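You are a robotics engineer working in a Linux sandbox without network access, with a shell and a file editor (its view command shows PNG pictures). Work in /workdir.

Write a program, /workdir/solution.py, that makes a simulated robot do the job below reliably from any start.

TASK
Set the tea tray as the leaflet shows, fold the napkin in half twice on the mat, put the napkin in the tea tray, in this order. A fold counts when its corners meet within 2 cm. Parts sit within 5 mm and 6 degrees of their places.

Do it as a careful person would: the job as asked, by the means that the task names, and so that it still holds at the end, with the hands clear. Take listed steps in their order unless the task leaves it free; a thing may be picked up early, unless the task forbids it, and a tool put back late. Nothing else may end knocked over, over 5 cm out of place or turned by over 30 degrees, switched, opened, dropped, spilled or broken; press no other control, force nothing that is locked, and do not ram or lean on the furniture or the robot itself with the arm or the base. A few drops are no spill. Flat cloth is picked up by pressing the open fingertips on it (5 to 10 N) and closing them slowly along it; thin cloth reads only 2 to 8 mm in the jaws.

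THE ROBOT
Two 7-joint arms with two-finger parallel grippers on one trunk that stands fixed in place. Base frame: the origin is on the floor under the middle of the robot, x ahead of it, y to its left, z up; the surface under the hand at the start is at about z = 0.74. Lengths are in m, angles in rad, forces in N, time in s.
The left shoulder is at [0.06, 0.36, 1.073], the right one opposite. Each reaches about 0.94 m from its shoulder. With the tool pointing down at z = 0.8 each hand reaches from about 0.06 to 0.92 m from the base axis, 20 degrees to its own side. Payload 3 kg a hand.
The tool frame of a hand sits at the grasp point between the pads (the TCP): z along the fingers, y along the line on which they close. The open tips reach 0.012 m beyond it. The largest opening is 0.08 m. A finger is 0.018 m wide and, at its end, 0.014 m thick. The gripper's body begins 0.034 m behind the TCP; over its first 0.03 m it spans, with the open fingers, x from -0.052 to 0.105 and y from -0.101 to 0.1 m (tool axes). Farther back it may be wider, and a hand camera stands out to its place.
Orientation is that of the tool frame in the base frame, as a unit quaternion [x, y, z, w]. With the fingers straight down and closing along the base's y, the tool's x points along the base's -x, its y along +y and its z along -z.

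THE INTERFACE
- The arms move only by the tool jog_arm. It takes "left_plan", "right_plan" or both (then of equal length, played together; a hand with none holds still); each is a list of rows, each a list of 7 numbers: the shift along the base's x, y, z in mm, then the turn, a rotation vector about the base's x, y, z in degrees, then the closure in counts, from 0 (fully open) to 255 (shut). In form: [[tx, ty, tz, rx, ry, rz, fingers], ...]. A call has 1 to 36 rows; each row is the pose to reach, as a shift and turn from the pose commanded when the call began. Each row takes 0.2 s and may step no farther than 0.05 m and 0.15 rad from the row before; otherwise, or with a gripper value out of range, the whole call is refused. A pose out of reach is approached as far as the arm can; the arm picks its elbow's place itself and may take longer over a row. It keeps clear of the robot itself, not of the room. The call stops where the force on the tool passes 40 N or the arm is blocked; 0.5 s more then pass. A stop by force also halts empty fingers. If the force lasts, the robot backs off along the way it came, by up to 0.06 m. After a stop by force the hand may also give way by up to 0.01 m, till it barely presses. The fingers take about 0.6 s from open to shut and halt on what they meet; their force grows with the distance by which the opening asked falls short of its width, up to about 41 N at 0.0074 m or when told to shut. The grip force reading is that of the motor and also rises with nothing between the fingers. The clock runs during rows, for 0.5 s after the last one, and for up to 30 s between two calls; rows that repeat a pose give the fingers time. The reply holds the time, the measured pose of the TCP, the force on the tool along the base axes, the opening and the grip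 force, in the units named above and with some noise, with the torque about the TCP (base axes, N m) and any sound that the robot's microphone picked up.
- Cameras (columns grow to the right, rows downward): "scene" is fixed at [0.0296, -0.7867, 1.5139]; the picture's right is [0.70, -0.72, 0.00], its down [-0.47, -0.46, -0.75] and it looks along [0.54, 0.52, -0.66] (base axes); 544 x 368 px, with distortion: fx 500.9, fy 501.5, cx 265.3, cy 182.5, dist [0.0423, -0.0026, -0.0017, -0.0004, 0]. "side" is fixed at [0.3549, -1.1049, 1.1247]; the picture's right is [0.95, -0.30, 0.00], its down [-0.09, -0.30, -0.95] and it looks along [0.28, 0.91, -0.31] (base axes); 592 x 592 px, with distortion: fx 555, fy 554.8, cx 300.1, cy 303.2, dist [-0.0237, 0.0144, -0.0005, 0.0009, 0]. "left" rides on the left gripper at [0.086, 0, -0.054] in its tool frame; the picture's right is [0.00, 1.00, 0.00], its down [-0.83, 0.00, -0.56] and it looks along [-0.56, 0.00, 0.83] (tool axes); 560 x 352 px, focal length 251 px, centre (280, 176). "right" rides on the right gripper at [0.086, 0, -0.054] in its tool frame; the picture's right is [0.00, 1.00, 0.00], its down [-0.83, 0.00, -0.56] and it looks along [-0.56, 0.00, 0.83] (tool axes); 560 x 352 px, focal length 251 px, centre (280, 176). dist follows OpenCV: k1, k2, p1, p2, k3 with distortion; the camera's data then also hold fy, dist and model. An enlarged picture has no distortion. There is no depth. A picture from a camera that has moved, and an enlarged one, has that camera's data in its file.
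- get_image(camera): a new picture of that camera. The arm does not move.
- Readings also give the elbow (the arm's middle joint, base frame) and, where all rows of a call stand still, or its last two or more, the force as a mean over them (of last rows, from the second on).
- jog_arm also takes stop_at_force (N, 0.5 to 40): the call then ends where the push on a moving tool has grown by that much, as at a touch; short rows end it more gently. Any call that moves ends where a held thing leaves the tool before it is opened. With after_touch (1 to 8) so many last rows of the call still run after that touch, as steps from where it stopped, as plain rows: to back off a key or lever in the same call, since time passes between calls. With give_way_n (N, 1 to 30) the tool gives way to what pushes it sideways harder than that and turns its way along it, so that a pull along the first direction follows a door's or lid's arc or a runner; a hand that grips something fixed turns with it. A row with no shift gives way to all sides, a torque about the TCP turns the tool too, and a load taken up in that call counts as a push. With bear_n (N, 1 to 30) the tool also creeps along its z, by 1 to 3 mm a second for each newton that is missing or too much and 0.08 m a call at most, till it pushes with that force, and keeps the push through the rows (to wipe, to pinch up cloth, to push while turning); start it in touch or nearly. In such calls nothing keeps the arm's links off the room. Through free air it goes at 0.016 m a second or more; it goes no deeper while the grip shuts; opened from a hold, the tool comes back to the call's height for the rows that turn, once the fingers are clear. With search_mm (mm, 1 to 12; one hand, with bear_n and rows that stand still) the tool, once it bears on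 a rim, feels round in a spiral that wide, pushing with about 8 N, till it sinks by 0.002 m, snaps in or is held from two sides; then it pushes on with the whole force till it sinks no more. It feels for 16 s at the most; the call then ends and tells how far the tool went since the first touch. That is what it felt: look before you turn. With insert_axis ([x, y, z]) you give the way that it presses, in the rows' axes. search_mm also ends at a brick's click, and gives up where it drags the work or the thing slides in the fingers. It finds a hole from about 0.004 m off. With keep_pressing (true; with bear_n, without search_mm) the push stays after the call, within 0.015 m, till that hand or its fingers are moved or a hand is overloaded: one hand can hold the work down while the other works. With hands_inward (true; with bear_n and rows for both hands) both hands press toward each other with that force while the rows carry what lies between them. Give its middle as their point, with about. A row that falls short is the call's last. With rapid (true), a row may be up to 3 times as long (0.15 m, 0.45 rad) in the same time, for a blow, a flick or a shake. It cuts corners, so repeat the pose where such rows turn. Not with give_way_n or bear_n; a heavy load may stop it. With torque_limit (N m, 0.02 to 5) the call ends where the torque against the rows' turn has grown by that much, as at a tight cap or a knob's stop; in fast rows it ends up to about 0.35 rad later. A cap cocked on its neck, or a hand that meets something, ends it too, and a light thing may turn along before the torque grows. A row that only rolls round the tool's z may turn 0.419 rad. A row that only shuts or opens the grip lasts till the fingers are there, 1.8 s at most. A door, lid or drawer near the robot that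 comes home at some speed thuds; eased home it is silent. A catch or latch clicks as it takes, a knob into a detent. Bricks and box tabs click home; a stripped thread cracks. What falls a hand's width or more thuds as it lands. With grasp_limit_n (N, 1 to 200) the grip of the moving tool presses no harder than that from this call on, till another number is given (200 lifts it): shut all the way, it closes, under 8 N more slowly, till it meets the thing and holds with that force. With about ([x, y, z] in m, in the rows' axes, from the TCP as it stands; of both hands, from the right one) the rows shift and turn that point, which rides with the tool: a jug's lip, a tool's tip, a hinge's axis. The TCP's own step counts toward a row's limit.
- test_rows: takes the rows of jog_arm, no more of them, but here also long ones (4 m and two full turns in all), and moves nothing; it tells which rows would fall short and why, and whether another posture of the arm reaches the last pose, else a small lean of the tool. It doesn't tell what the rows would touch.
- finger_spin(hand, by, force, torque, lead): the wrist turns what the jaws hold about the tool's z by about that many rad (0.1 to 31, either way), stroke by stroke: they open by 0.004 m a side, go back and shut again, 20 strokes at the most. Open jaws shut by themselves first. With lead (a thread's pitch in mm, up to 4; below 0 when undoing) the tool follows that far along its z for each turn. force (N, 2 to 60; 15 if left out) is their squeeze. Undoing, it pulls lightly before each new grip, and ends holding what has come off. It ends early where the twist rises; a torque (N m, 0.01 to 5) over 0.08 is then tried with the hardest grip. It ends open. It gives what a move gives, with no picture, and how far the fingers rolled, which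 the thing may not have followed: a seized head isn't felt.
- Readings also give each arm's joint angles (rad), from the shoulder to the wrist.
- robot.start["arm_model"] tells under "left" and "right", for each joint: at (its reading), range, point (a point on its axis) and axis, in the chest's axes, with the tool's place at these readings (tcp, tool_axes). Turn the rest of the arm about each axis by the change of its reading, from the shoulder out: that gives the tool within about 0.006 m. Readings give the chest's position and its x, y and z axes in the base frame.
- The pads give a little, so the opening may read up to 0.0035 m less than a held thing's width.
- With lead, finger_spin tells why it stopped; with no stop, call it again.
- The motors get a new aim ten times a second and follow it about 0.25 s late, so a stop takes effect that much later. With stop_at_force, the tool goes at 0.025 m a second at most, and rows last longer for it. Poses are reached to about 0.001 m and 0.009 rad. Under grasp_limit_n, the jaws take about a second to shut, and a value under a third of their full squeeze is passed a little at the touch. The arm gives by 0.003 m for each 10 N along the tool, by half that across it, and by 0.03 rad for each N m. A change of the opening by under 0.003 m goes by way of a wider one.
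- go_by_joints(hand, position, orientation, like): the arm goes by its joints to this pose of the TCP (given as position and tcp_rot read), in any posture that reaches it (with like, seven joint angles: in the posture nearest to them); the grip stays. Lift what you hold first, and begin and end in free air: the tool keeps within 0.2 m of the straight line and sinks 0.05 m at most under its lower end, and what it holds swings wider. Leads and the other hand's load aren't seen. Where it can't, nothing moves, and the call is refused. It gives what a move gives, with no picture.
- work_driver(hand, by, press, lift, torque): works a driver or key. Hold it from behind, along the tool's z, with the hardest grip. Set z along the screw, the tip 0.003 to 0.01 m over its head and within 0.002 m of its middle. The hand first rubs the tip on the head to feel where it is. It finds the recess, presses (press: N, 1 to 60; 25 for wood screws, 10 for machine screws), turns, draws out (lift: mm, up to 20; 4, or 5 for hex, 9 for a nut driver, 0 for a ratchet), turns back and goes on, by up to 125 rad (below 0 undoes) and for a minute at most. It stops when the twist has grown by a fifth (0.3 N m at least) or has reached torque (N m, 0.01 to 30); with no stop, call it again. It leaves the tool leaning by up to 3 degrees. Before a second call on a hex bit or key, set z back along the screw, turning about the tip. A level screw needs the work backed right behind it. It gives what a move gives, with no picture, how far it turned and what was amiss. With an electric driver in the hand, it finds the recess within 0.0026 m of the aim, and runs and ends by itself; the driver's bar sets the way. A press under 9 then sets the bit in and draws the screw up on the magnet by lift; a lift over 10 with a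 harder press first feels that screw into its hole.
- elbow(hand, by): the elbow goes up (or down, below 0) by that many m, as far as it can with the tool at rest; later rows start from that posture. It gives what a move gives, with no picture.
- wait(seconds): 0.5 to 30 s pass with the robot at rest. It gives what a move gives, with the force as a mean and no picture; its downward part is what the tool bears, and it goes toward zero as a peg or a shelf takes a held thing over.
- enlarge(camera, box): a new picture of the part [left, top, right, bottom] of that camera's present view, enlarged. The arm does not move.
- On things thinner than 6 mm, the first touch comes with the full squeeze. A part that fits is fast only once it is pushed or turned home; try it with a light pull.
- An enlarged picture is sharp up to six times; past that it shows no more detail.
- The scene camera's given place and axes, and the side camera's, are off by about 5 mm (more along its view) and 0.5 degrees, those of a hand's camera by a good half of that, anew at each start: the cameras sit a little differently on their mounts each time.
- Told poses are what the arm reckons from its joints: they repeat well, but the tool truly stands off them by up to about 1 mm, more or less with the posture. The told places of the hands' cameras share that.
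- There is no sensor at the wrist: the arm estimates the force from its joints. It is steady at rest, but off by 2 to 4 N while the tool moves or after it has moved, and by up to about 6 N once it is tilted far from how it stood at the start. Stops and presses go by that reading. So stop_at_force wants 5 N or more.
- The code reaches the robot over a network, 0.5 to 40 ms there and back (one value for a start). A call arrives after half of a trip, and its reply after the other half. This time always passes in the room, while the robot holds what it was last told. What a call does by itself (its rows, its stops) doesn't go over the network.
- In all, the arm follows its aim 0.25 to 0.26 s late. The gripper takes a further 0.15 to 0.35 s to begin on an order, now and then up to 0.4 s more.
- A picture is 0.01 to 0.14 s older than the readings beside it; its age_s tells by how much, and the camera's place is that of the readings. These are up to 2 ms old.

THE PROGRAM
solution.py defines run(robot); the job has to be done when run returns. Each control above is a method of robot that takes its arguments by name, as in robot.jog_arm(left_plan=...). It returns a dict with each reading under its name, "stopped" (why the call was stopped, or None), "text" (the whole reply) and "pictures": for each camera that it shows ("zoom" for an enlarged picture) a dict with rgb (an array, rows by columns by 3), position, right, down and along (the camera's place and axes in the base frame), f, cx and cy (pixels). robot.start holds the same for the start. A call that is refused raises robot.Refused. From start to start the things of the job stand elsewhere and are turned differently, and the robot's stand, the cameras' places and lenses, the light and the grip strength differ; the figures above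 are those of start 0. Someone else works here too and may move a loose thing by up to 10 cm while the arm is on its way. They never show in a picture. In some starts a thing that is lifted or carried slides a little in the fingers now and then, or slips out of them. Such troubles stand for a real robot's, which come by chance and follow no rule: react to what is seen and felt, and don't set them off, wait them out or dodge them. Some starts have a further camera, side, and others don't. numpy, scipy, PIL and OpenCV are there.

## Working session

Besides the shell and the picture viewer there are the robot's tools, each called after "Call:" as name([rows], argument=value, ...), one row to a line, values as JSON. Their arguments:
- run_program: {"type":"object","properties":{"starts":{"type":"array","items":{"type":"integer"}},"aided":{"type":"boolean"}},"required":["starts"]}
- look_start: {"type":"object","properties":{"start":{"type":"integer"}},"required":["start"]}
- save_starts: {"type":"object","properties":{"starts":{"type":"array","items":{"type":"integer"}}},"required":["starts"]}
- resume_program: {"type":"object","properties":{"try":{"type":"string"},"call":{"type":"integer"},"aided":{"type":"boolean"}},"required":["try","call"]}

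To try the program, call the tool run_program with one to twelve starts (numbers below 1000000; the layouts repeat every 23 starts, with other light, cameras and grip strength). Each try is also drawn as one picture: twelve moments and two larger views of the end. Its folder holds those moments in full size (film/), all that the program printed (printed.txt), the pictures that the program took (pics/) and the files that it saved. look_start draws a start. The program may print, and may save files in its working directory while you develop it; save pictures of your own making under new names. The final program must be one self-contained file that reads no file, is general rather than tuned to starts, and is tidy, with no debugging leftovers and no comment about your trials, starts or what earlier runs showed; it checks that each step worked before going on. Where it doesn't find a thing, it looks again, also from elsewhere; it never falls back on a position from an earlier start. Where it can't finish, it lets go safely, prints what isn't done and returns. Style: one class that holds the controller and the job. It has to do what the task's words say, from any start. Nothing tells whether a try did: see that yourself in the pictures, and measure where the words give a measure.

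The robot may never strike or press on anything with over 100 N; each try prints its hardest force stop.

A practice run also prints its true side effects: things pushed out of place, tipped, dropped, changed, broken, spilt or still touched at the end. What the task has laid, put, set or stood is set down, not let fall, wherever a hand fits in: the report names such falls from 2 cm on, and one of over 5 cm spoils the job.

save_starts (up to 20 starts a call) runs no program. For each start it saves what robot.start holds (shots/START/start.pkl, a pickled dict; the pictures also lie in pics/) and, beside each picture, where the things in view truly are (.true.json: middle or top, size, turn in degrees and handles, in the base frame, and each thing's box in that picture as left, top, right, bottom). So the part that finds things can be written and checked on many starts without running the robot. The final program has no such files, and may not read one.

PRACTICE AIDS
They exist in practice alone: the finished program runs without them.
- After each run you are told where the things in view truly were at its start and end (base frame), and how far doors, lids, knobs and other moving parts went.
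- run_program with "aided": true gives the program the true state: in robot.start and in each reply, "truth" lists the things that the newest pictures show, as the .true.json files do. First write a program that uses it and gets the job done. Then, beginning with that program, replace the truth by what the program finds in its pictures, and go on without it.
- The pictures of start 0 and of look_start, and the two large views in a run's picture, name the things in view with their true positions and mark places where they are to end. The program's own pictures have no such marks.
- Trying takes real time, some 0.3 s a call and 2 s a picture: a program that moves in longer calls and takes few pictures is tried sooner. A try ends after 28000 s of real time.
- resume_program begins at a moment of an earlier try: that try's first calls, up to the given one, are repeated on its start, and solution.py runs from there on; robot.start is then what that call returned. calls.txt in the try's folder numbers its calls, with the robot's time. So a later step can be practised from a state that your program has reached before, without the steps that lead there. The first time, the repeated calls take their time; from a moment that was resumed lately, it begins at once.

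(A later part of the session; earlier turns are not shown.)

```bash
cd /workdir; cat src/7_cloth.py src/7_fold.py
```

```text
    # ---------------------------------------------------------------- planning a lay

    def assignments(self, name):
        """The ways to give the holds of a lay to the hands."""
        return [(self.tray_hand,)] if name == "drag" else list(itertools.permutations(HANDS, len(LAYS[name]["holds"])))

    @staticmethod
    def handy(hand, xy, yaw):
        """The yaw, taken round to where the wrist has its range at that place."""
        return wrap(yaw, heading(xy - SHOULDER[hand][:2]) - 45 * SIDE[hand])

    @staticmethod
    def crowding(room, wanted=0.015):
        return 20 * np.maximum(wanted - room, 0) + 200 * np.maximum(min(wanted, 0) - room, 0)

    def pinches(self, name, hold, hand, grips, wanted=0.015):
        """The poses, by flip and tilt, in which the hand can take the grips (x, y, yaw), and what each costs.

        Near its shoulder the arm is too stiff to bear gently on the mat.
        """
        lay, xy = LAYS[name], grips[..., None, None, :2]
        tilts, flips = vec(*lay["tilts"][hold]), vec(*lay["flips"])[:, None]
        yaw = self.handy(hand, xy, grips[..., None, None, 2] + flips)
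        poses = pose(xy, PINCH_Z, yaw, tilts[:, None] * unit(yaw), lay["opening"])
        stiff = 12 * np.maximum(0.44 - length(xy - SHOULDER[hand][:2]), 0)
        return poses, self.crowding(self.slack({hand: poses}), wanted) + stiff + 0.0002 * ((tilts - tilts[0]) ** 2 + flips)

    def footprint(self, name, sites):
        """Points of the napkin as it lies after the lay at these sites."""
        back, front, half = LAYS[name]["covers"]
        x, y = grid(np.linspace(back, front, 5), np.linspace(-half, half, 5))
        return placed(sites[..., None, :], np.c_[x, y, 0 * x])[..., :2]

    def sites(self, name):
        """The best frames (x, y, yaw) for a lay, with their costs: on the mat, clear of things, good for the next grips."""
        lay = LAYS[name]
        to_end = (-np.mean(lay["covers"][:2]), 0, 0)
        if name not in self.best_sites:
            x, y, yaw = grid(np.linspace(-0.12, 0.08, 11), np.linspace(-0.15, 0.15, 11), np.arange(0, 360, 15))
            sites = placed(placed(self.mat, np.c_[x, y, yaw]), to_end)
            cloth = self.footprint(name, sites)
            overhang = np.maximum((abs((cloth - self.mat[:2]) @ axes(self.mat[2]).T) - self.mat_half).max(-1) + 0.015, 0)
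            off_table = np.maximum(self.table[0] - cloth, cloth - self.table[1]).max(-1)
            room = np.minimum(self.room(at_height(cloth, CLOTH_Z + 0.01)), -off_table).min(-1)
            costs = ((6 if lay["exact"] else 2) * (overhang.max(-1) + 3 * overhang.mean(-1))
                     + 0.5 * self.crowding(room, 0.04) + 0.3 * np.hypot(x, y))
            best = self.varied(sites, costs, 1500)
            sites, costs = sites[best], costs[best] + self.strain(name, sites[best])
            best = self.varied(sites, costs, 600)
            sites, costs = sites[best], costs[best]
            costs += 1.5 * np.concatenate([self.ease(lay["then"][0], placed(some[:, None], lay["then"][1:]))
                                           for some in np.array_split(sites, 12)])
            if name == "second":
                costs += 0.3 * (1 - (unit(sites[:, 2] + 45) * normed(self.tray[:2] - sites[:, :2])).sum(1))
            if name == "first":
                for own in sites[:, 2] == np.unique(sites[:, 2])[:, None]:
                    plan = self.plan_lay("second", [(0, placed(sites[own][costs[own].argmin()], lay["then"][1:]))])
                    costs[own] += 0.6 * plan["cost"] if plan else 6
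            best = self.varied(sites, costs, 200)
            costs = costs[best] - self.strain(name, sites[best])
            self.best_sites[name] = sites[best], costs - costs[0]
        return self.best_sites[name]

    @staticmethod
    def varied(sites, costs, count):
        """Picks that many cheap sites, and among them some of every yaw that is not too dear."""
        better = ((sites[:, None, 2] == sites[:, 2]) & (costs < costs[:, None])).sum(1)
        return np.argsort(costs + 15 * better / count)[:count]

    def strain(self, name, sites):
        """What the hardest end of the lay's way costs the hands at each site."""
        lay, costs = LAYS[name], {}
        ends = vec(lay["way"][0], lay["way"][-1])
        for (hold, (aside, yaw)), hand in itertools.product(enumerate(lay["holds"]), HANDS):
            places = placed(sites[:, None, None], [(x, aside, yaw) for x in ends[:, 0]])
            yaws = self.handy(hand, places[..., :2], places[..., 2] + vec(*lay["flips"])[:, None])
            costs[hold, hand] = self.leaned(hand, pose(places, ends[:, 1], yaws), lay["tilts"][hold][:1])[1].max(-1).min(-1)
        return np.min([sum(costs[pair] for pair in enumerate(hands)) for hands in self.assignments(name)], 0)

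    def ease(self, name, grips):
        """What it costs to take each of these sets of grips with room to spare."""
        return np.min([self.first_poses(name, hands, grips, 0.028)[1].min((-1, -2)) for hands in self.assignments(name)], 0)

    def leaned(self, hand, poses, tilts, ahead=None):
        """The poses, each with the lean that suits it best, and what they cost; near the mat level tips are best."""
        along = [tilt * unit(poses[..., 3]) for tilt in tilts]
        outward = normed(poses[..., :2] - SHOULDER[hand][:2])
        leans = along + [along[0] + angle * outward for angle in (12, 22, 32, 44)]
        leans = np.stack(leans + ([] if ahead is None else [along[0] + angle * ahead for angle in (-12, 12, 22)]), -2)
        options = pose(poses[..., None, :2], poses[..., None, 2], poses[..., None, 3], leans, 0)
        uneven = abs((leans * unit(options[..., 3] + 90)).sum(-1)) * (options[..., 2] < 0.78)
        costs = self.crowding(self.slack({hand: options})) + 0.0001 * length(leans - along[0][..., None, :]) ** 2 + 0.02 * uneven
        return pick_along(options, costs.argmin(-1)), costs.min(-1)

    def plan_lay(self, name, choices):
        """The best of the choices (cost, grips) for a lay: its site and each hand's poses from the pinch on; or None."""
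        lay, options, (sites, site_costs) = LAYS[name], [], self.sites(name)
        for (cost, grips), hands in itertools.product(choices, self.assignments(name)):
            starts, start_costs = self.first_poses(name, hands, grips)
            if start_costs.min() > 1.2:
                continue
            cost += (0.5 if name == "second" else 3.5) * sum(length(grips[:, :2] - miss).min() < 0.025 for miss in self.misses)
            swing = wrap(sites[:, 2] - 90 - heading(grips[-1, :2] - grips[0, :2])) if len(hands) == 2 else 0 * site_costs
            totals, ways = (cost + site_costs + 2e-5 * swing ** 2)[:, None, None] + start_costs, []
            for hold, hand in enumerate(hands):
                aside, yaw = lay["holds"][hold]
                aside = np.sign(aside) * min(abs(aside), length(grips[0, :2] - grips[-1, :2]) / 2 + lay["widen"])
                places = placed(sites[:, None], [(x, aside, yaw) for x, _ in lay["way"]])[:, None]
                twist = wrap(sites[:, 2] + yaw - grips[hold, 2] - swing)
                first = starts[hand][:, 0, 3] if hold == 0 else starts[hand][0, :, 3]
                yaws = (first + (swing + twist)[:, None])[..., None]
                if len(hands) == 1:
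                    yaws = self.handy(hand, places[..., -1:, :2], yaws)
                way, costs = self.leaned(hand, pose(places, vec(*lay["way"])[:, 1], yaws), lay["tilts"][hold])
                totals = totals + np.expand_dims(costs.max(-1), 2 - hold)
                ways.append(way)
            if len(hands) == 2:
                room = self.slack(dict(zip(hands, (ways[0][:, :, None], ways[1][:, None]))))
                totals += self.crowding(room.min(-1), 0.008)
            else:
                totals -= 0.4 * SIDE[hands[0]] * (sites[:, 1, None, None] + grips[0, 1])
            for site, *flips in np.transpose(np.unravel_index(np.argsort(totals, None)[:8], totals.shape)):
                options.append((totals[(site, *flips)], sites[site], grips,
                                {hand: [starts[hand][tuple(flips)], *ways[hold][site, flips[hold]]] for hold, hand in enumerate(hands)}))
        plans = []
        for cost, site, grips, ways in sorted(options, key=lambda option: option[0])[:16]:
            ways = self.lifted(name, ways)
            rows = self.rows({hand: way[0] for hand, way in ways.items()}, ways, 0.1, 30)
            idle = {OTHER[hand]: self.aside(OTHER[hand], own) for hand, own in rows.items() if len(rows) == 1}
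            cost += self.crowding(self.slack({**rows, **idle}).min(), 0.005)
            plans.append(dict(cost=cost, site=site, grips=grips, ways=ways, idle=idle, done=False))
        return min((plan for plan in plans if plan["cost"] < 7), key=lambda plan: plan["cost"], default=None)

    def first_poses(self, name, hands, grips, wanted=0.015):
        """The best poses for taking the grips, and their costs, by the flip of the first hand and of the second."""
        poses, costs = {}, 0
        for hold, hand in enumerate(hands):
            own, own_costs = self.pinches(name, hold, hand, grips[..., hold, :], wanted)
            others = (-3, -1) if hold == 0 else (-4, -2)
            poses[hand] = np.expand_dims(own, (others[0] - 1, others[1] - 1))
            costs = costs + np.expand_dims(own_costs, others)
        shape = (*costs.shape[:-2], -1)
        together = self.crowding(self.between(*(self.arm(hand, own) for hand, own in poses.items())), 0.004) if len(hands) == 2 else 0
        poses = {hand: np.broadcast_to(own, (*costs.shape, 7)).reshape(*shape, 7) for hand, own in poses.items()}
        costs = (costs + together).reshape(shape)
        return {hand: pick_along(own, costs.argmin(-1)) for hand, own in poses.items()}, costs.min(-1)

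    def lifted(self, name, ways):
        """The ways with the poses that lead from the pinch up to where the napkin hangs, turning about the hands' middle."""
        ends = np.array([way[:2] for way in ways.values()])
        middles, spans = ends[..., :2].mean(0), ends[0, :, :2] - ends[-1, :, :2]
        swing = wrap(heading(spans[1]) - heading(spans[0]))
        shares = vec(0, 0, 0.2, 0.4, 0.6, 0.8)
        heights = vec(0.2, 0.9, 1, 1, 1, 1) if LAYS[name]["exact"] else vec(0.1, 0.4, 0.7, 0.9, 1, 1)
        line = np.interp(shares, (0, 1), length(spans))[:, None] * unit(heading(spans[0]) + shares * swing)
        result = {}
        for hold, (hand, way) in enumerate(ways.items()):
            xy = middles[0] + shares[:, None] * (middles[1] - middles[0]) + (0.5 - hold) * line
            poses = pose(xy, way[0][2] + heights * (way[1][2] - way[0][2]), way[0][3] + shares * (way[1][3] - way[0][3]))
            result[hand] = np.array([way[0], *self.leaned(hand, poses, [way[0][4:6] @ unit(way[0][3])])[0], *way[1:]])
        return result

    def trails(self, grip, ends, area, half):
        """The curves (x, y, heading) on which the folded napkin is best drawn from the grip to one of the ends, and their costs.

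        It has to swing clear of things, is not to be pushed, and is to come to lie within `half` of the frame `area`.
        """
        end, leave, arrive, out, back = grid(range(len(ends)), (-80, -40, 0, 40, 80), (-60, -30, 0, 30, 60), (0.15, 0.35, 0.6), (0.2, 0.4, 0.6, 0.85))
        ends, span = ends[end], length(ends[end, :2] - grip[:2])
        controls = np.stack(np.broadcast_arrays(grip[:2], grip[:2] + (out * span)[:, None] * unit(grip[2] + leave),
                                                ends[:, :2] - (back * span)[:, None] * unit(ends[:, 2] + arrive), ends[:, :2]), 1)
        share, power = np.linspace(0, 1, 25)[:, None], np.arange(4)
        trails = at_height(vec(1, 3, 3, 1) * share ** power * (1 - share) ** power[::-1] @ controls, grip[2])
        for before, now in zip(trails.transpose(1, 0, 2), trails.transpose(1, 0, 2)[1:]):
            now[:, 2] = wrap(heading(now[:, :2] - before[:, :2] + DRAG_PIVOT * unit(before[:, 2])), before[:, 2])
        steps = np.diff(trails[..., :2], axis=1)
        pushed = np.maximum(0.2 * length(steps) - (steps * unit(trails[:, 1:, 2])).sum(-1), 0).sum(1)
        cloth = placed(trails[:, ::2, None], DRAG_OUTLINE)[..., :2]
        brushed = np.maximum(0.015 - self.room(at_height(cloth, 0.775), ["tray"]), 0)
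        off_table = np.maximum(np.maximum(self.table[0] - cloth, cloth - self.table[1]).max(-1), 0)
        overhang = np.maximum((abs((cloth[:, -1] - area[:2]) @ axes(area[2]).T) - half).max(-1) + vec(0, 0, 0, 0, 0.018)[[*range(5)] * 2], 0)
        far = np.maximum(length(trails[..., :2] - SHOULDER[self.tray_hand][:2]).max(1) - 0.8, 0)
        costs = (length(steps).sum(1) + 25 * pushed + 4 * (brushed + 0.5 * off_table).sum((1, 2)) + 30 * overhang.max(1) + 15 * far
                 + 0.002 * abs(np.diff(trails[..., 2])).sum(1))
        best = np.argsort(costs)[:160]
        return trails[best], costs[best]

    def plan_drag(self, grip, ends, area, half):
        """The best of the trails that the arm can follow, as the plan of a lay; or None."""
        hand, (trails, costs) = self.tray_hand, self.trails(grip, ends, area, half)
        starts, start_costs = self.first_poses("drag", [hand], grip[None] + vec(0, 0, 90))
        to_go = np.cumsum(length(np.diff(trails[:, ::-1, :2], axis=1, prepend=trails[:, -1:, :2])), 1)[:, ::-1]
        heights = np.minimum(np.interp(self.room(at_height(trails, 0.79), ["tray"]), (0.03, 0.07), (0.865, 0.815)),
                             np.interp(to_go, (0, 0.05, 0.1, 0.16), (0.778, 0.8, 0.82, 0.87)))
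        wanted = starts[hand][:, 0, 3, None, None] + trails[..., 2] - grip[2]
        middle = heading(trails[..., :2] - SHOULDER[hand][:2]) - 45 * SIDE[hand]
        yaws = np.clip(wanted, middle - 146, middle + 146)
        ways, way_costs = self.leaned(hand, pose(trails, heights, yaws)[:, :, 2::2], (0,), unit(trails[:, 2::2, 2]))
        left_at = shifted(ways[:, :, -1], LAYS["drag"]["leave"] * unit(trails[:, -1, 2]), opening=46)
        totals = (start_costs[:, :1] + costs + way_costs.max(-1) + 2 * way_costs.mean(-1)
                  + 0.0006 * abs(wanted - yaws).max(-1) ** 2 + self.crowding(self.slack({hand: left_at}), 0.002))
        plans = []
        for flip, index in np.transpose(np.unravel_index(np.argsort(totals, None)[:6], totals.shape)):
            start = starts[hand][flip, 0]
            way = {hand: np.array([start, shifted(start, z=0.03, opening=0), *ways[flip, index]])}
            rows = self.rows({hand: start}, way, 0.1, 30)
            idle = {OTHER[hand]: self.aside(OTHER[hand], rows[hand])}
            cost = totals[flip, index] + self.crowding(self.slack({**rows, **idle}).min(), 0.0)
            plans.append(dict(cost=cost, site=trails[index, -1], grips=grip[None] + vec(0, 0, 90), ways=way, idle=idle, done=False))
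        return min((plan for plan in plans if plan["cost"] < 14), key=lambda plan: plan["cost"], default=None)

    # ---------------------------------------------------------------- handling the napkin

    def lay(self, name, cloth, choices):
        return self.carry_out(name, cloth, self.plan_lay(name, choices))

    def carry_out(self, name, cloth, plan):
        """Pinches the napkin as planned, lifts it and lays it down.

        Returns None if that is out of reach; else the plan, in which "done" tells whether it was carried out.
        """
        if not plan:
            return None
        lay, ways = LAYS[name], plan["ways"]
        above = {hand: self.within_reach(hand, shifted(way[0], z=0.095)) for hand, way in ways.items()}
        if not self.travel({**above, **plan["idle"]}, low=0.86):
            return None
        grips = {hand: self.aim_grip(lay, hold, hand, way[0], plan["grips"][hold, 2], cloth)
                 for hold, (hand, way) in enumerate(ways.items())}
        if None in grips.values():
            return plan
        if self.pinch(grips, lay["force"]):
            rows = self.rows(self.aim, {hand: way[1:] for hand, way in ways.items()}, lay["speed"])
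            if lay["exact"] and len(ways) == 2:
                planned, actual = (length(a[:2] - b[:2]) for a, b in ([way[0] for way in ways.values()], self.aim.values()))
                rows = self.narrowed(rows, np.minimum(np.arange(len(rows["left"])) / 8, 1) * (planned - actual) / 2)
            plan["done"] = self.draw(rows, name != "drag")
        if plan["done"]:
            self.napkin, self.misses = self.footprint(name, plan["site"]), []
        self.let_go(list(ways), plan["done"] * lay["leave"] * unit(plan["site"][2]), lay["press"])
        return plan

    def aim_grip(self, lay, hold, hand, down, yaw, cloth):
        """Corrects a planned pinch by a close look; returns how it is to be made, or None if the napkin has been moved."""
        near = self.flatten(self.picture(hand), down[:2], 0.2)
        offset = self.offset(cloth, near, down[:2], lay["exact"])
        if offset is None:
            return None
        down, inward = shifted(down, offset), yaw + 90 * lay["sweep"]
        if lay["depths"]:
            tilt = np.radians(down[4:6] @ unit(inward))
            bearing = 0.012 * np.sin(tilt) - 0.009 * np.clip(tilt / 0.12, -1, 1)
            down[:2] = self.border(near, down[:2] + 0.02 * unit(inward), inward + 180) + (lay["depths"][hold] - bearing) * unit(inward)
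        sweep = lay["sweep"] * lay["opening"] / 2000 * unit(inward)
        down = shifted(down, -sweep)
        pads = placed(down[[0, 1, 3]], [(0, side * (0.005 + lay["opening"] / 2000), 0) for side in (-1, 1)])
        bare = not lay["exact"] and not (self.read(near, pads[None, :, :2])[..., 0] > 0.5).any()
        by_rim = self.room(at_height(down, TRAY_FLOOR_Z + 0.005)) < 0.04
        return dict(down=down, sweep=sweep, bare=bare, layers=lay["layers"][hold], thick=min(lay["thick"], 0.009 if by_rim else 1))

    @staticmethod
    def narrowed(rows, by):
        """The rows of both hands, each hand brought that much nearer to the other."""
        inward = normed(rows["right"][:, :2] - rows["left"][:, :2]) * np.reshape(by, (-1, 1))
        return {hand: shifted(own, SIDE[hand] * inward) for hand, own in rows.items()}

    def draw(self, rows, back):
        """Carries the cloth along the rows; tells whether it got to the end.

        It goes on after a slide, and with the hands nearer together if the cloth is taut; after a bump or a loss it may go back.
        """
        reached = 0
        for _ in range(6):
            stopped = self.play({hand: own[reached:] for hand, own in rows.items()})
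            holding = min(map(self.width, rows)) > 0.0006
            if not stopped:
                return holding
            reached += np.argmin(sum(length(own[reached:, :3] - self.aim[hand][:3]) for hand, own in rows.items()))
            across = normed(self.aim["right"][:3] - self.aim["left"][:3])
            taut = len(rows) == 2 and min(SIDE[hand] * across @ self.now[hand + "_force"] for hand in rows) > 4
            if taut:
                rows = self.narrowed(rows, 0.018)
            self.move({hand: [own[reached]] for hand, own in rows.items()}, 0.1)
            if not holding or not (taut or "left the tool" in stopped):
                break
        if back:
            self.play({hand: own[reached::-1] for hand, own in rows.items()})
        return False

    def offset(self, cloth, near, at, exact):
        """How far from `at` a close view shows that spot, by the plaid or else by the outline; None if the napkin has been moved."""
        steps = np.arange(-0.045, 0.046, 0.003)
        offsets = np.stack(grid(steps, steps), -1)
        shows, red = np.nan_to_num(self.read(cloth, at + offsets[None])[0]).T
        score, place = self.fit_patch(near, vec(*at, 0), offsets, red, shows, ((0.006, 2), (0.0012, 0.5)))
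        if score > 0.55:
            return place[:2] - at
        shifts = offsets[length(offsets) < 0.016]
        misfits = np.nanmean(abs(self.read(near, at + shifts[:, None] + offsets)[..., 0] - shows), 1) + 2 * length(shifts)
        return shifts[misfits.argmin()] if misfits.min() < (0.13 if exact else 0.33) else None

    def skimming(self, poses, gap):
        """The poses at the height where the fingertips pass that far above the mat."""
        along, across = (np.radians(abs((poses[..., 4:6] * unit(poses[..., 3] + turn)).sum(-1))) for turn in (0, 90))
        tips = 0.012 * np.cos(np.hypot(along, across)) + 0.009 * np.sin(along) + (0.014 + poses[..., 6] / 2000) * np.sin(across)
        return shifted(poses, z=MAT_Z + tips + gap - poses[..., 2])

    def pinch(self, grips, force):
        """Presses the open fingers on the cloth, closes them along it and lifts a little; tells whether all grips are sound.

        Hands whose pads stand astride a narrow end, on the bare mat, close just above it.
        """
        shares = np.r_[0, np.linspace(0, 1, 8), 1, 1, 1]
        for attempt in range(3):
            downs = {hand: shifted(grip["down"], opening=grip["down"][6] + 4 * attempt) for hand, grip in grips.items()}
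            self.move({hand: [self.skimming(down, gap) for gap in (0.05, 0.012)[min(attempt, 1):]] for hand, down in downs.items()}, 0.1)
            for hand, down in downs.items():
                self.touch(hand, self.skimming(down, 0.0015 - 0.0004 * attempt if grips[hand]["bare"] else -0.003)[2], 5)
            rows = {hand: shifted(self.aim[hand], shares[:, None] * grips[hand]["sweep"], opening=(1 - shares) * down[6])
                    for hand, down in downs.items()}
            pressing = {hand: own for hand, own in rows.items() if not grips[hand]["bare"]}
            if pressing and not self.play(pressing, grasp_limit_n=200, bear_n=max(force, 7 + 1.5 * attempt), insert_axis=[0, 0, -1]):
                rows = {hand: own for hand, own in rows.items() if hand not in pressing}
            for hand, own in rows.items():
                own[:, 2] = max(self.aim[hand][2], self.skimming(own[0], 0.0007)[2])
                own[:, 6] = np.minimum(own[:, 6], 1000 * self.width(hand))
            if rows:
                self.play(rows, grasp_limit_n=200)
            self.play({hand: shifted(self.aim[hand], z=vec(1, 1, 1, 1, 2, 3, 4) * 0.0035) for hand in grips})
            for hand, grip in grips.items():
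                if LEAST_WIDTH[1] < self.width(hand) < LEAST_WIDTH[grip["layers"]]:
                    self.regrip(hand)
            grips = {hand: grip for hand, grip in grips.items() if not LEAST_WIDTH[grip["layers"]] < self.width(hand) < grip["thick"]}
            if not grips:
                return True
            self.move({hand: [self.skimming(self.aim[hand], 0.002)] for hand in grips}, 0.05)
            self.play({hand: shifted(self.aim[hand], opening=shares * downs[hand][6]) for hand in grips})
        self.misses += [grip["down"][:2] for grip in grips.values()]
        return False

    def regrip(self, hand):
        """Lets go of a pleat in the lower layer and takes it again farther in, where the upper layer lies over it."""
        inward = unit(self.aim[hand][3])
        self.move({hand: [shifted(self.aim[hand], z=-0.011)]}, 0.05)
        self.play({hand: shifted(self.aim[hand], opening=vec(14, 14))})
        up = shifted(self.aim[hand], z=0.022)
        over = pose(up[:2] + 0.009 * inward, up[2], up[3], 8 * inward, 30)
        self.move({hand: [up, over]}, 0.1)
        self.touch(hand, self.skimming(over, 0.003)[2], 5)
        self.play({hand: shifted(self.aim[hand], opening=vec(22, 14, 6, 0, 0))}, grasp_limit_n=200)
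        self.move({hand: [shifted(self.aim[hand], z=0.011)]}, 0.03)

    def let_go(self, hands, shift, press):
        """Opens the hands, if asked to with the tips on the cloth so that they spread its pleat, and takes them up.

        A long shift follows the opening, so that the rear finger lays the pinched end flat.
        """
        shares = np.r_[np.linspace(0, 1, 6), 1]
        slides = shares if length(shift) < 0.03 else np.r_[0 * shares, shares[1:]]
        openings = 46 * np.pad(shares, (0, len(slides) - len(shares)), "edge")
        rows = {hand: shifted(self.aim[hand], slides[:, None] * shift, opening=openings) for hand in hands}
        if press:
            rows = {hand: self.skimming(own, 0.002) for hand, own in rows.items()}
            self.move({hand: [own[0]] for hand, own in rows.items()}, 0.03)
        if self.play(rows):
            self.set_fingers(dict.fromkeys(hands, 46))
        self.rise(hands, 0.09)

    def shed(self):
        """Where the napkin hangs from a finger, lays it out, holds it down with the other hand and draws the finger off."""
        for hand in HANDS:
            picture, other = self.picture(hand), OTHER[hand]
            below = self.plane(self.aim[hand], (0.03, 0.08), 0.005, self.aim[hand][2] - 0.12, self.aim[hand][3])
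            reddish = (picture["colour"][..., :2] > (0.25, 0.08)).all(-1)
            if self.aim[hand][2] < 1.0 or np.nan_to_num(self.sample(picture, reddish, below)).mean() < 0.06:
                continue
            middle = self.footprint("rope", self.sites("rope")[0][0]).mean(0)
            down = {side: self.within_reach(side, pose(middle + (0, 0.11 * SIDE[side]), 0.79, -90 * SIDE[side], opening=0)) for side in HANDS}
            self.travel({hand: shifted(down[hand], (0, -0.2 * SIDE[hand]), 0.3, 80), other: self.rest(other)})
            self.move({hand: [shifted(down[hand], opening=80)]})
            if self.travel({other: down[other]}):
                self.touch(other, MAT_Z, 12)
                self.move({hand: [shifted(self.aim[hand], (0, 0.06 * SIDE[hand]), 0.16)]}, 0.06, stop_at_force=15)
            self.rise(HANDS)
            self.napkin = middle + 0.15 * unit(np.arange(0, 360, 30))

    def stroke(self, lines):
        """Slides shut fingertips over the cloth along one line of points or two at once; tells whether they reach."""
        if not ((self.table[0] + 0.025 < lines) & (lines < self.table[1] - 0.025)).all():
            return False
        yaw, tilt = grid(np.arange(0, 360, 15), (0, 11, 22, 32, -12, -24, -34, -44))
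        options = []
        for hands in itertools.permutations(HANDS, len(lines)):
            ways, costs = {hand: self.rest(hand) for hand in HANDS}, np.zeros((1, 1))
            for hand, (start, *more) in zip(hands, lines):
                yaws = self.handy(hand, start, yaw)
                poses = pose(np.array([start, start, *more])[:, None], PINCH_Z, yaws, tilt[:, None] * unit(yaws), 0)
                poses[0, :, 2] += 0.06
                arm = start - SHOULDER[hand][:2]
                jam = 0.33 * (normed(np.diff([start, *more], axis=0)) @ arm).max() / (arm @ arm)
                own = (self.crowding(self.slack({hand: poses}).min(0)) + 0.0002 * tilt ** 2 + 1.5 * max(jam - 0.5, 0)
                       + 0.0005 * abs(yaws - self.rest(hand)[3]) - 0.2 * SIDE[hand] * start[1])
                best = np.expand_dims(np.argsort(own)[:20], HANDS.index(OTHER[hand]))
                ways[hand], costs = poses[:, best], costs + own[best]
            costs = costs + self.crowding(self.slack(ways, apart=0.04 * (len(lines) == 1)).min(0))
            ways = dict(zip(HANDS, np.broadcast_arrays(*ways.values())))
            best = np.unravel_index(costs.argmin(), costs.shape)
            options.append((costs[best], {hand: ways[hand][(slice(None), *best)] for hand in hands}))
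        cost, ways = min(options, key=lambda option: option[0])
        if cost > 1.2 or not self.travel({hand: ways[hand][0] if hand in ways else self.rest(hand) for hand in HANDS}):
            return False
        self.move({hand: [self.skimming(way[1], 0.009)] for hand, way in ways.items()}, 0.1)
        for hand, way in ways.items():
            self.touch(hand, self.skimming(way[1], -0.005)[2], 5)
        self.move({hand: shifted(self.aim[hand], (way[2:] - way[1])[:, :2]) for hand, way in ways.items()}, 0.04,
                  bear_n=5, insert_axis=[0, 0, -1])
        self.rise(list(ways), 0.06)
        return True
```

```bash
cd /workdir; cat src/8_run.py
```

```text
    # ---------------------------------------------------------------- spreading the napkin out

    def halve(self):
        """Works the napkin open till it lies flat, and makes the first fold; returns that fold or None."""
        strokes, stretched, last, tried = 0, [], None, 0
        for _ in range(70):
            cloth = self.look_at_napkin()
            share, tucked = cloth["area"] / NAPKIN ** 2, tried < 20 and self.tucked(cloth, 0.84 - 0.004 * tried)
            edges = self.middles(cloth) if not tucked and share > max(0.97 - 0.015 * tried, 0.9) else []
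            if edges:
                plan, fold = self.fold_first(cloth, edges)
                if fold:
                    return fold
                if plan or self.recentre(cloth):
                    continue
            if share > 0.7 and strokes < (8 if share > 0.93 else 4 if last == "square" or share > 0.88 else 2):
                strokes, tried = strokes + 1, tried + 1
                if self.smooth(cloth, stretched) or self.recentre(cloth):
                    continue
            if last == "sheet" and self.part_layers(cloth):
                last = None
                continue
            strokes, stretched, last = 0, [], self.open_out(cloth)
        return None

    def open_out(self, cloth):
        """Makes the most promising lay that is in reach; returns its name."""
        return next((name for name, choices in self.ways_to_open(cloth) if self.lay(name, cloth, choices)), None)

    def tucked(self, cloth, clear):
        """Tells whether a tip doesn't look like a corner of the plaid or, ending a short side, not clearly so."""
        quad = self.quad(cloth)
        tips = np.array([corner["tip"] for corner in quad])
        sides = np.minimum(*(length(tips - np.roll(tips, step, 0)) for step in (1, -1)))
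        return any(corner["score"] < (clear if side < NAPKIN - 0.007 else 0.66) for corner, side in zip(quad, sides))

    def smooth(self, cloth, stretched):
        """Pulls the worse diagonal long from both ends.

        One that is long or in `stretched` already is dragged by its better end, which rolls out a corner that is tucked under.
        """
        quad = self.quad(cloth)
        good, bad = min((sorted(quad[first::2], key=lambda tip: -tip["score"]) for first in (0, 1)),
                        key=lambda ends: length(ends[0]["at"] - ends[1]["at"]) + 0.05 * ends[1]["score"])
        way, short = normed(good["at"] - bad["at"]), max(0.467 - length(good["at"] - bad["at"]), 0)
        a, b = (tip["at"] + 0.022 * tip["inward"] for tip in (good, bad))
        if short > 0.005 and all(abs(way @ done) < 0.7 for done in stretched):
            stretched.append(way)
            pull = (short / 2 + 0.008) * way
            options = [[(a, a + (1 + share) * pull), (b, b - (1 - share) * pull)] for share in (0, -1, 1)]
        else:
            stretched.clear()
            pull = np.clip(2 * short + 0.025, 0.065, 0.1)
            options = [[(a, a + share * pull * unit(heading(way) + turn))] for share in (1, 0.6) for turn in (0, 35, -35)]
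            options.append([(b, b - pull * way)])
        return any(map(self.stroke, options))

    def recentre(self, cloth):
        """Drags a napkin that lies open to the place where the hands work on it best."""
        site = self.sites("sheet")[0][0]
        starts = np.array([tip["at"] + 0.03 * tip["inward"] for tip in self.quad(cloth)])
        arms = starts - starts.mean(0)
        ends = self.footprint("sheet", site).mean(0) + arms @ axes(wrap(site[2] + 45 - heading(arms[0] - arms[2]), 0, 90))
        lines = sorted(zip(starts, ends), key=lambda line: (line[0] - line[1]) @ (line[0] - starts.mean(0)))
        return length(ends - starts).max() > 0.025 and (self.stroke(lines[:2]) or self.stroke(lines[:1]))

    def triangle(self, cloth):
        """The two ends of the outline's longest span and the point farthest from it, each with the way into the cloth."""
        inside = cloth["inside"]
        hull = cv2.convexHull(inside.astype(np.float32))[:, 0].astype(float)
        spans = length(hull[:, None] - hull)
        ends = hull[list(np.unravel_index(spans.argmax(), spans.shape))]
        heights = abs((hull - ends[0]) @ unit(heading(ends[1] - ends[0]) + 90))
        tips = [dict(at=tip, inward=normed(inside[length(inside - tip) < 0.05].mean(0) - tip)) for tip in (*ends, hull[heights.argmax()])]
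        return tips, spans.max() > 0.39, heights.max() > 0.17

    def part_layers(self, cloth):
        """Where the napkin is doubled along a diagonal, draws the upper tip off the lower one."""
        (_, _, apex), long, high = self.triangle(cloth)
        start = apex["at"] + 0.055 * apex["inward"]
        return long and high and cloth["area"] < 0.6 * NAPKIN ** 2 and self.stroke([(start, start - 0.08 * apex["inward"])])

    def ways_to_open(self, cloth):
        """The lays that may open the napkin further, the most promising first, each with its choices of grips."""
        def grip(tip):
            inward = normed(tip["edges"].sum(0)) if "edges" in tip else tip["inward"]
            return vec(*(tip["at"] + 0.036 * inward), heading(inward))

        corners = [dict(corner, cost=4 * (0.9 - corner["score"])) for corner in cloth["corners"] if corner["score"] > 0.68]
        pairs = []
        for mixed, plain in itertools.permutations(corners, 2):
            differ = mixed["begins"] != plain["begins"]
            if np.ptp(mixed["begins"]) > 0 and differ.sum() == 1 and length(mixed["at"] - plain["at"]) < NAPKIN + 0.02:
                pairs.append((mixed["cost"] + plain["cost"], (mixed, plain) if differ[1] else (plain, mixed)))
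        tips, long, high = self.triangle(cloth)
        if long:
            ends = np.array([tip["at"] for tip in tips[:2]])
            sides = [corner for corner in corners if 0.12 < min(length(corner["at"] - ends)) and max(length(corner["at"] - ends)) < NAPKIN + 0.02]
            for side, end in itertools.product(sides or [dict(tips[2], cost=0.6)] * int(high), tips[:2]):
                bulk_on_right = (end["at"] - side["at"]) @ unit(grip(side)[2] + 90) > 0
                pairs.append((side["cost"] + 0.4, (side, end) if bulk_on_right else (end, side)))
        if cloth["area"] > 0.55 * NAPKIN ** 2:
            quad, pairs, choices = self.quad(cloth), [], []
            for index in range(4):
                before, a, b, after = (quad[index - back] for back in (3, 2, 1, 0))
                cost = 4 * (0.9 - max(a["score"], b["score"])) + 1.5 * (0.9 - min(a["score"], b["score"])) + 12 * abs(0.32 - length(a["at"] - b["at"]))
                along = normed(b["at"] - a["at"])
                sides = normed(after["at"] - b["at"]), normed(before["at"] - a["at"])
                pairs.append((cost, (b, a)))
                choices.append((cost, np.array([[*(tip["at"] + 0.024 * (side - sign * along)), heading(side) + 90 * sign]
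                                                for tip, side, sign in zip((b, a), sides, (1, -1))])))
            if cloth["area"] > 0.66 * NAPKIN ** 2:
                yield "square", choices
        yield "sheet", [(cost, np.array([grip(tip) for tip in pair])) for cost, pair in sorted(pairs, key=lambda pair: pair[0])[:4]]
        if long:
            yield "triangle", [(0, np.array([grip(tip) for tip in pair])) for pair in (tips[:2], tips[1::-1])]
        yield "rope", [(tip.get("cost", 1.5), grip(tip)[None]) for tip in corners + tips]
        inner = cloth["inside"][np.argsort(length(cloth["inside"] - vec(0.55, self.mat[1])))[len(cloth["inside"]) // 20]]
        yield "rope", [(0, vec(*inner, yaw)[None]) for yaw in (0, 60, 120)]

    # ---------------------------------------------------------------- folding the napkin

    def fold_first(self, cloth, edges):
        """Lifts the flat napkin by the middles of two opposite edges and lays it down doubled; returns plan and fold.

        The grips are a little off the middle, so that the lower layer shows and the next pinch can take both.
        """
        options = [option for a, b, begins in edges for option in ((a, b, self.next_corner(begins, 2)), (b, a, begins))]
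        choices = [(cost, np.array([placed(left, (0.0085, inset, 90)), placed(right, (-0.0085, inset, 90))]))
                   for cost, inset in ((0, 0.022), (1.5, 0.044)) for left, right, _ in options]
        plan = self.lay("first", cloth, choices)
        if not plan or not plan["done"]:
            return plan, None
        begins = next(option[2] for option, (_, grips) in zip(2 * options, choices) if grips is plan["grips"])
        return plan, dict(facing=plan["site"][2], begins=begins, long=NAPKIN)

    def trim(self, fold):
        """Pulls the top layer of the doubled napkin till its corners fit and the lower edge shows; tells if it made a stroke."""
        frame, shown, aside = axes(fold["facing"]), -fold["gaps"][:, 0], fold["gaps"][1, 1]
        worse = 0 if shown[0] > shown[2] else 2
        if abs(aside) > 0.007:
            index = 0 if aside > 0 else 2
            inside, pull = 0.024, (min(0.004 - shown[index], 0), aside)
        elif shown[worse] > 0.012:
            index, inside, pull = worse, 0.024, (0.006 - shown[worse], 0)
        elif fold["widths"].max() > 0.01:
            index, inside, pull = 2 * fold["widths"].argmax(), 0.1, (fold["widths"].max() + 0.003, 0)
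        elif shown[1] > 0.013:
            index, inside, pull = 1, 0.024, (0.009 - shown[1], 0)
        elif shown[1] < 0.0055:
            index, inside, pull = 1, 0.1, (0.012 - shown[1], 0)
        else:
            return False
        start = fold["tops"][index] + vec(inside, 0.024 * (index - 1)) @ frame
        return self.stroke([(start, start + vec(*pull) @ frame)])

    def quarter(self, fold):
        """Lifts the doubled napkin by the middles of its fold and of its open edge and lays it down; tells whether it did."""
        for attempt in range(10):
            if not self.read_fold(self.look_at_napkin(), fold) or abs(fold["widths"]).max() > 0.045:
                return False
            if attempt < 6 and self.trim(fold):
                continue
            if abs(fold["widths"] + 0.003).max() > 0.018:
                return False
            cloth, facing = fold["cloth"], fold["facing"]
            begins, frame = self.next_corner(fold["begins"], -1), axes(facing)
            _, far = self.fit_plaid(cloth, vec(*(fold["tops"][1] + NAPKIN / 2 * frame[0]), facing - 90), begins,
                                    (-0.033, 0.033), (-0.06, -0.024), 0.009)
            near = fold["tops"][1] + vec(0.02, fold["gaps"][1, 1] / 2) @ frame
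            grips = np.array([[*(self.border(cloth, far[:2] - 0.04 * frame[0], facing) - 0.013 * frame[0]), facing + 180],
                              [*(self.border(cloth, near, facing + 180) + 0.009 * frame[0]), facing]])
            plan = self.lay("second", cloth, [(0, grips + vec(*(0.007 * frame[1]), 0))])
            if not plan:
                return False
            if plan["done"]:
                fold.update(facing=plan["site"][2], begins=begins, long=NAPKIN / 2)
                return True
        return False

    def corner_spread(self, fold):
        """How far apart the four corners lie: from the layers that show, and from how much longer or wider the top one is."""
        frame, top, ((_, left), _, (shown, right)) = axes(fold["facing"]), fold["tops"][2], fold["gaps"]
        wider = 2 * (self.border(fold["cloth"], top + vec(0.03, 0.125) @ frame, fold["facing"] + 90) - top) @ frame[1] - NAPKIN
        return np.hypot(max(fold["widths"][1], 0) - min(shown, 0), max(left, 0.7 * (wider - 0.005), 0) - min(right, 0))

    def even(self, fold):
        """Works on the twice folded napkin till its four corners meet; tells whether they do.

        A drag by the closed corner lines the layers up behind it, and a stroke draws the top one over those that show.
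        """
        for attempt in range(6):
            if not self.read_fold(self.look_at_napkin(toward=fold["facing"] + 225), fold):
                return False
            apart, middle = self.corner_spread(fold), self.napkin.mean(0)
            if apart < (0.015 if attempt < 2 else 0.019) and fold["scores"][1] > 0.7:
                return True
            if attempt == 5 or apart > 0.07:
                break
            (_, left), _, (shown, right) = fold["gaps"]
            frame, pull = axes(fold["facing"]), vec(min(shown + 0.003, 0), left + right + 0.003)
            start = fold["tops"][2] + vec(0.024, 0.024 if pull[1] < 0 else 0.07) @ frame
            may_stroke = length(pull) > 0.008 and attempt % 2 == (self.ground(middle) == MAT_Z)
            if not (may_stroke and self.stroke([(start, start + pull @ frame)])):
                turns = fold["facing"] + np.arange(-75, 166, 30)
                ends = np.r_[at_height(middle + 0.19 * unit(turns), turns), at_height(self.mat[:2] + 0.08 * unit(turns), turns)]
                self.drag(fold, ends, self.mat, self.mat_half)
        return False

    def drag(self, fold, ends, area, half):
        """Draws the folded napkin by its closed corner to one of the ends, within that area, and notes how it then faces."""
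        hand, inside, way = self.tray_hand, fold["cloth"]["inside"], fold["facing"] + 45
        depths = (inside @ unit(way)).max() - inside @ unit(way)
        grip = vec(*(inside[depths < 0.012].mean(0) - (DRAG_DEPTH - 0.008) * unit(way)), way)
        plan = self.carry_out("drag", fold["cloth"], self.plan_drag(grip, ends, area, half))
        if plan:
            place = plan["site"] if plan["done"] else vec(*self.aim[hand][:2], way + self.aim[hand][3] - plan["ways"][hand][0][3])
            self.napkin, fold["facing"] = placed(place, DRAG_OUTLINE)[:, :2], place[2] - 45

    def stow(self, fold):
        """Draws the folded napkin over the rim into the tray; tells whether it lies well there."""
        turns = np.outer((-1, 1), (35, 50, 65, 90, 115, 130, 145)).ravel()
        for _ in range(6):
            self.look_at_tray()
            middle = placed(self.tray, (*COMPARTMENT, 0))
            self.drag(fold, placed(middle, at_height(0.088 * unit(turns), turns)), middle, COMPARTMENT_HALF)
            if not self.even(fold):
                break
            if (abs((self.napkin - middle[:2]) @ axes(middle[2]).T) < COMPARTMENT_HALF + 0.012).all():
                return True
        return False

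    def reopen(self, fold):
        """Draws the top layer's open corners off the others and lifts the napkin by them."""
        if not self.read_fold(self.look_at_napkin(), fold):
            return
        ends, pull = ([0, 2], (-0.08, 0)) if fold["long"] == NAPKIN else ([2], (-0.07, 0.06))
        frame = axes(fold["facing"])
        starts = [fold["tops"][end] + vec(0.024, 0.024 * (end - 1)) @ frame for end in ends]
        lines = [(start, start + pull @ frame) for start in starts]
        if self.stroke(lines) or sum(self.stroke([line]) for line in lines):
            cloth, peeled = self.look_at_napkin(), fold["tops"][ends] + pull @ frame
            self.open_out(dict(cloth, corners=[corner for corner in cloth["corners"] if length(corner["at"] - peeled).min() < 0.05]))

    def place_napkin(self):
        """Folds the napkin twice and lays it in the tray; a fold that doesn't hold is opened and made anew."""
        for _ in range(6):
            fold = self.halve()
            if not fold:
                break
            if self.quarter(fold) and self.even(fold) and self.stow(fold):
                return
            self.reopen(fold)
        raise RuntimeError("its corners do not meet")

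    # ---------------------------------------------------------------- the job

    def clear_hands(self):
        """Sets down whatever the hands still hold, opens them and takes them out of the way."""
        for hand in HANDS:
            if self.width(hand) > 0.001 and self.aim[hand][6] == 0:
                self.touch(hand, PINCH_Z)
                self.set_fingers({hand: 1000 * self.width(hand) + 14})
                self.load[hand] = None
        self.rise([hand for hand in HANDS if self.aim[hand][2] < 0.9] or HANDS[:1], 0.08)
        if self.wall is not None:
            self.travel({hand: self.rest(hand) for hand in HANDS})

    def run(self):
        steps = [("find the things", self.survey), ("set the tray", self.set_tray),
                 ("fold the napkin twice and lay it in the tray", self.place_napkin), ("check the tray", self.set_tray)]
        try:
            while steps:
                steps[0][1]()
                del steps[0]
        except Exception as trouble:
            print(f"Not done: {', '.join(name for name, _ in steps)} ({trouble}).")
        self.clear_hands()


def run(robot):
    TeaTrayJob(robot).run()
```

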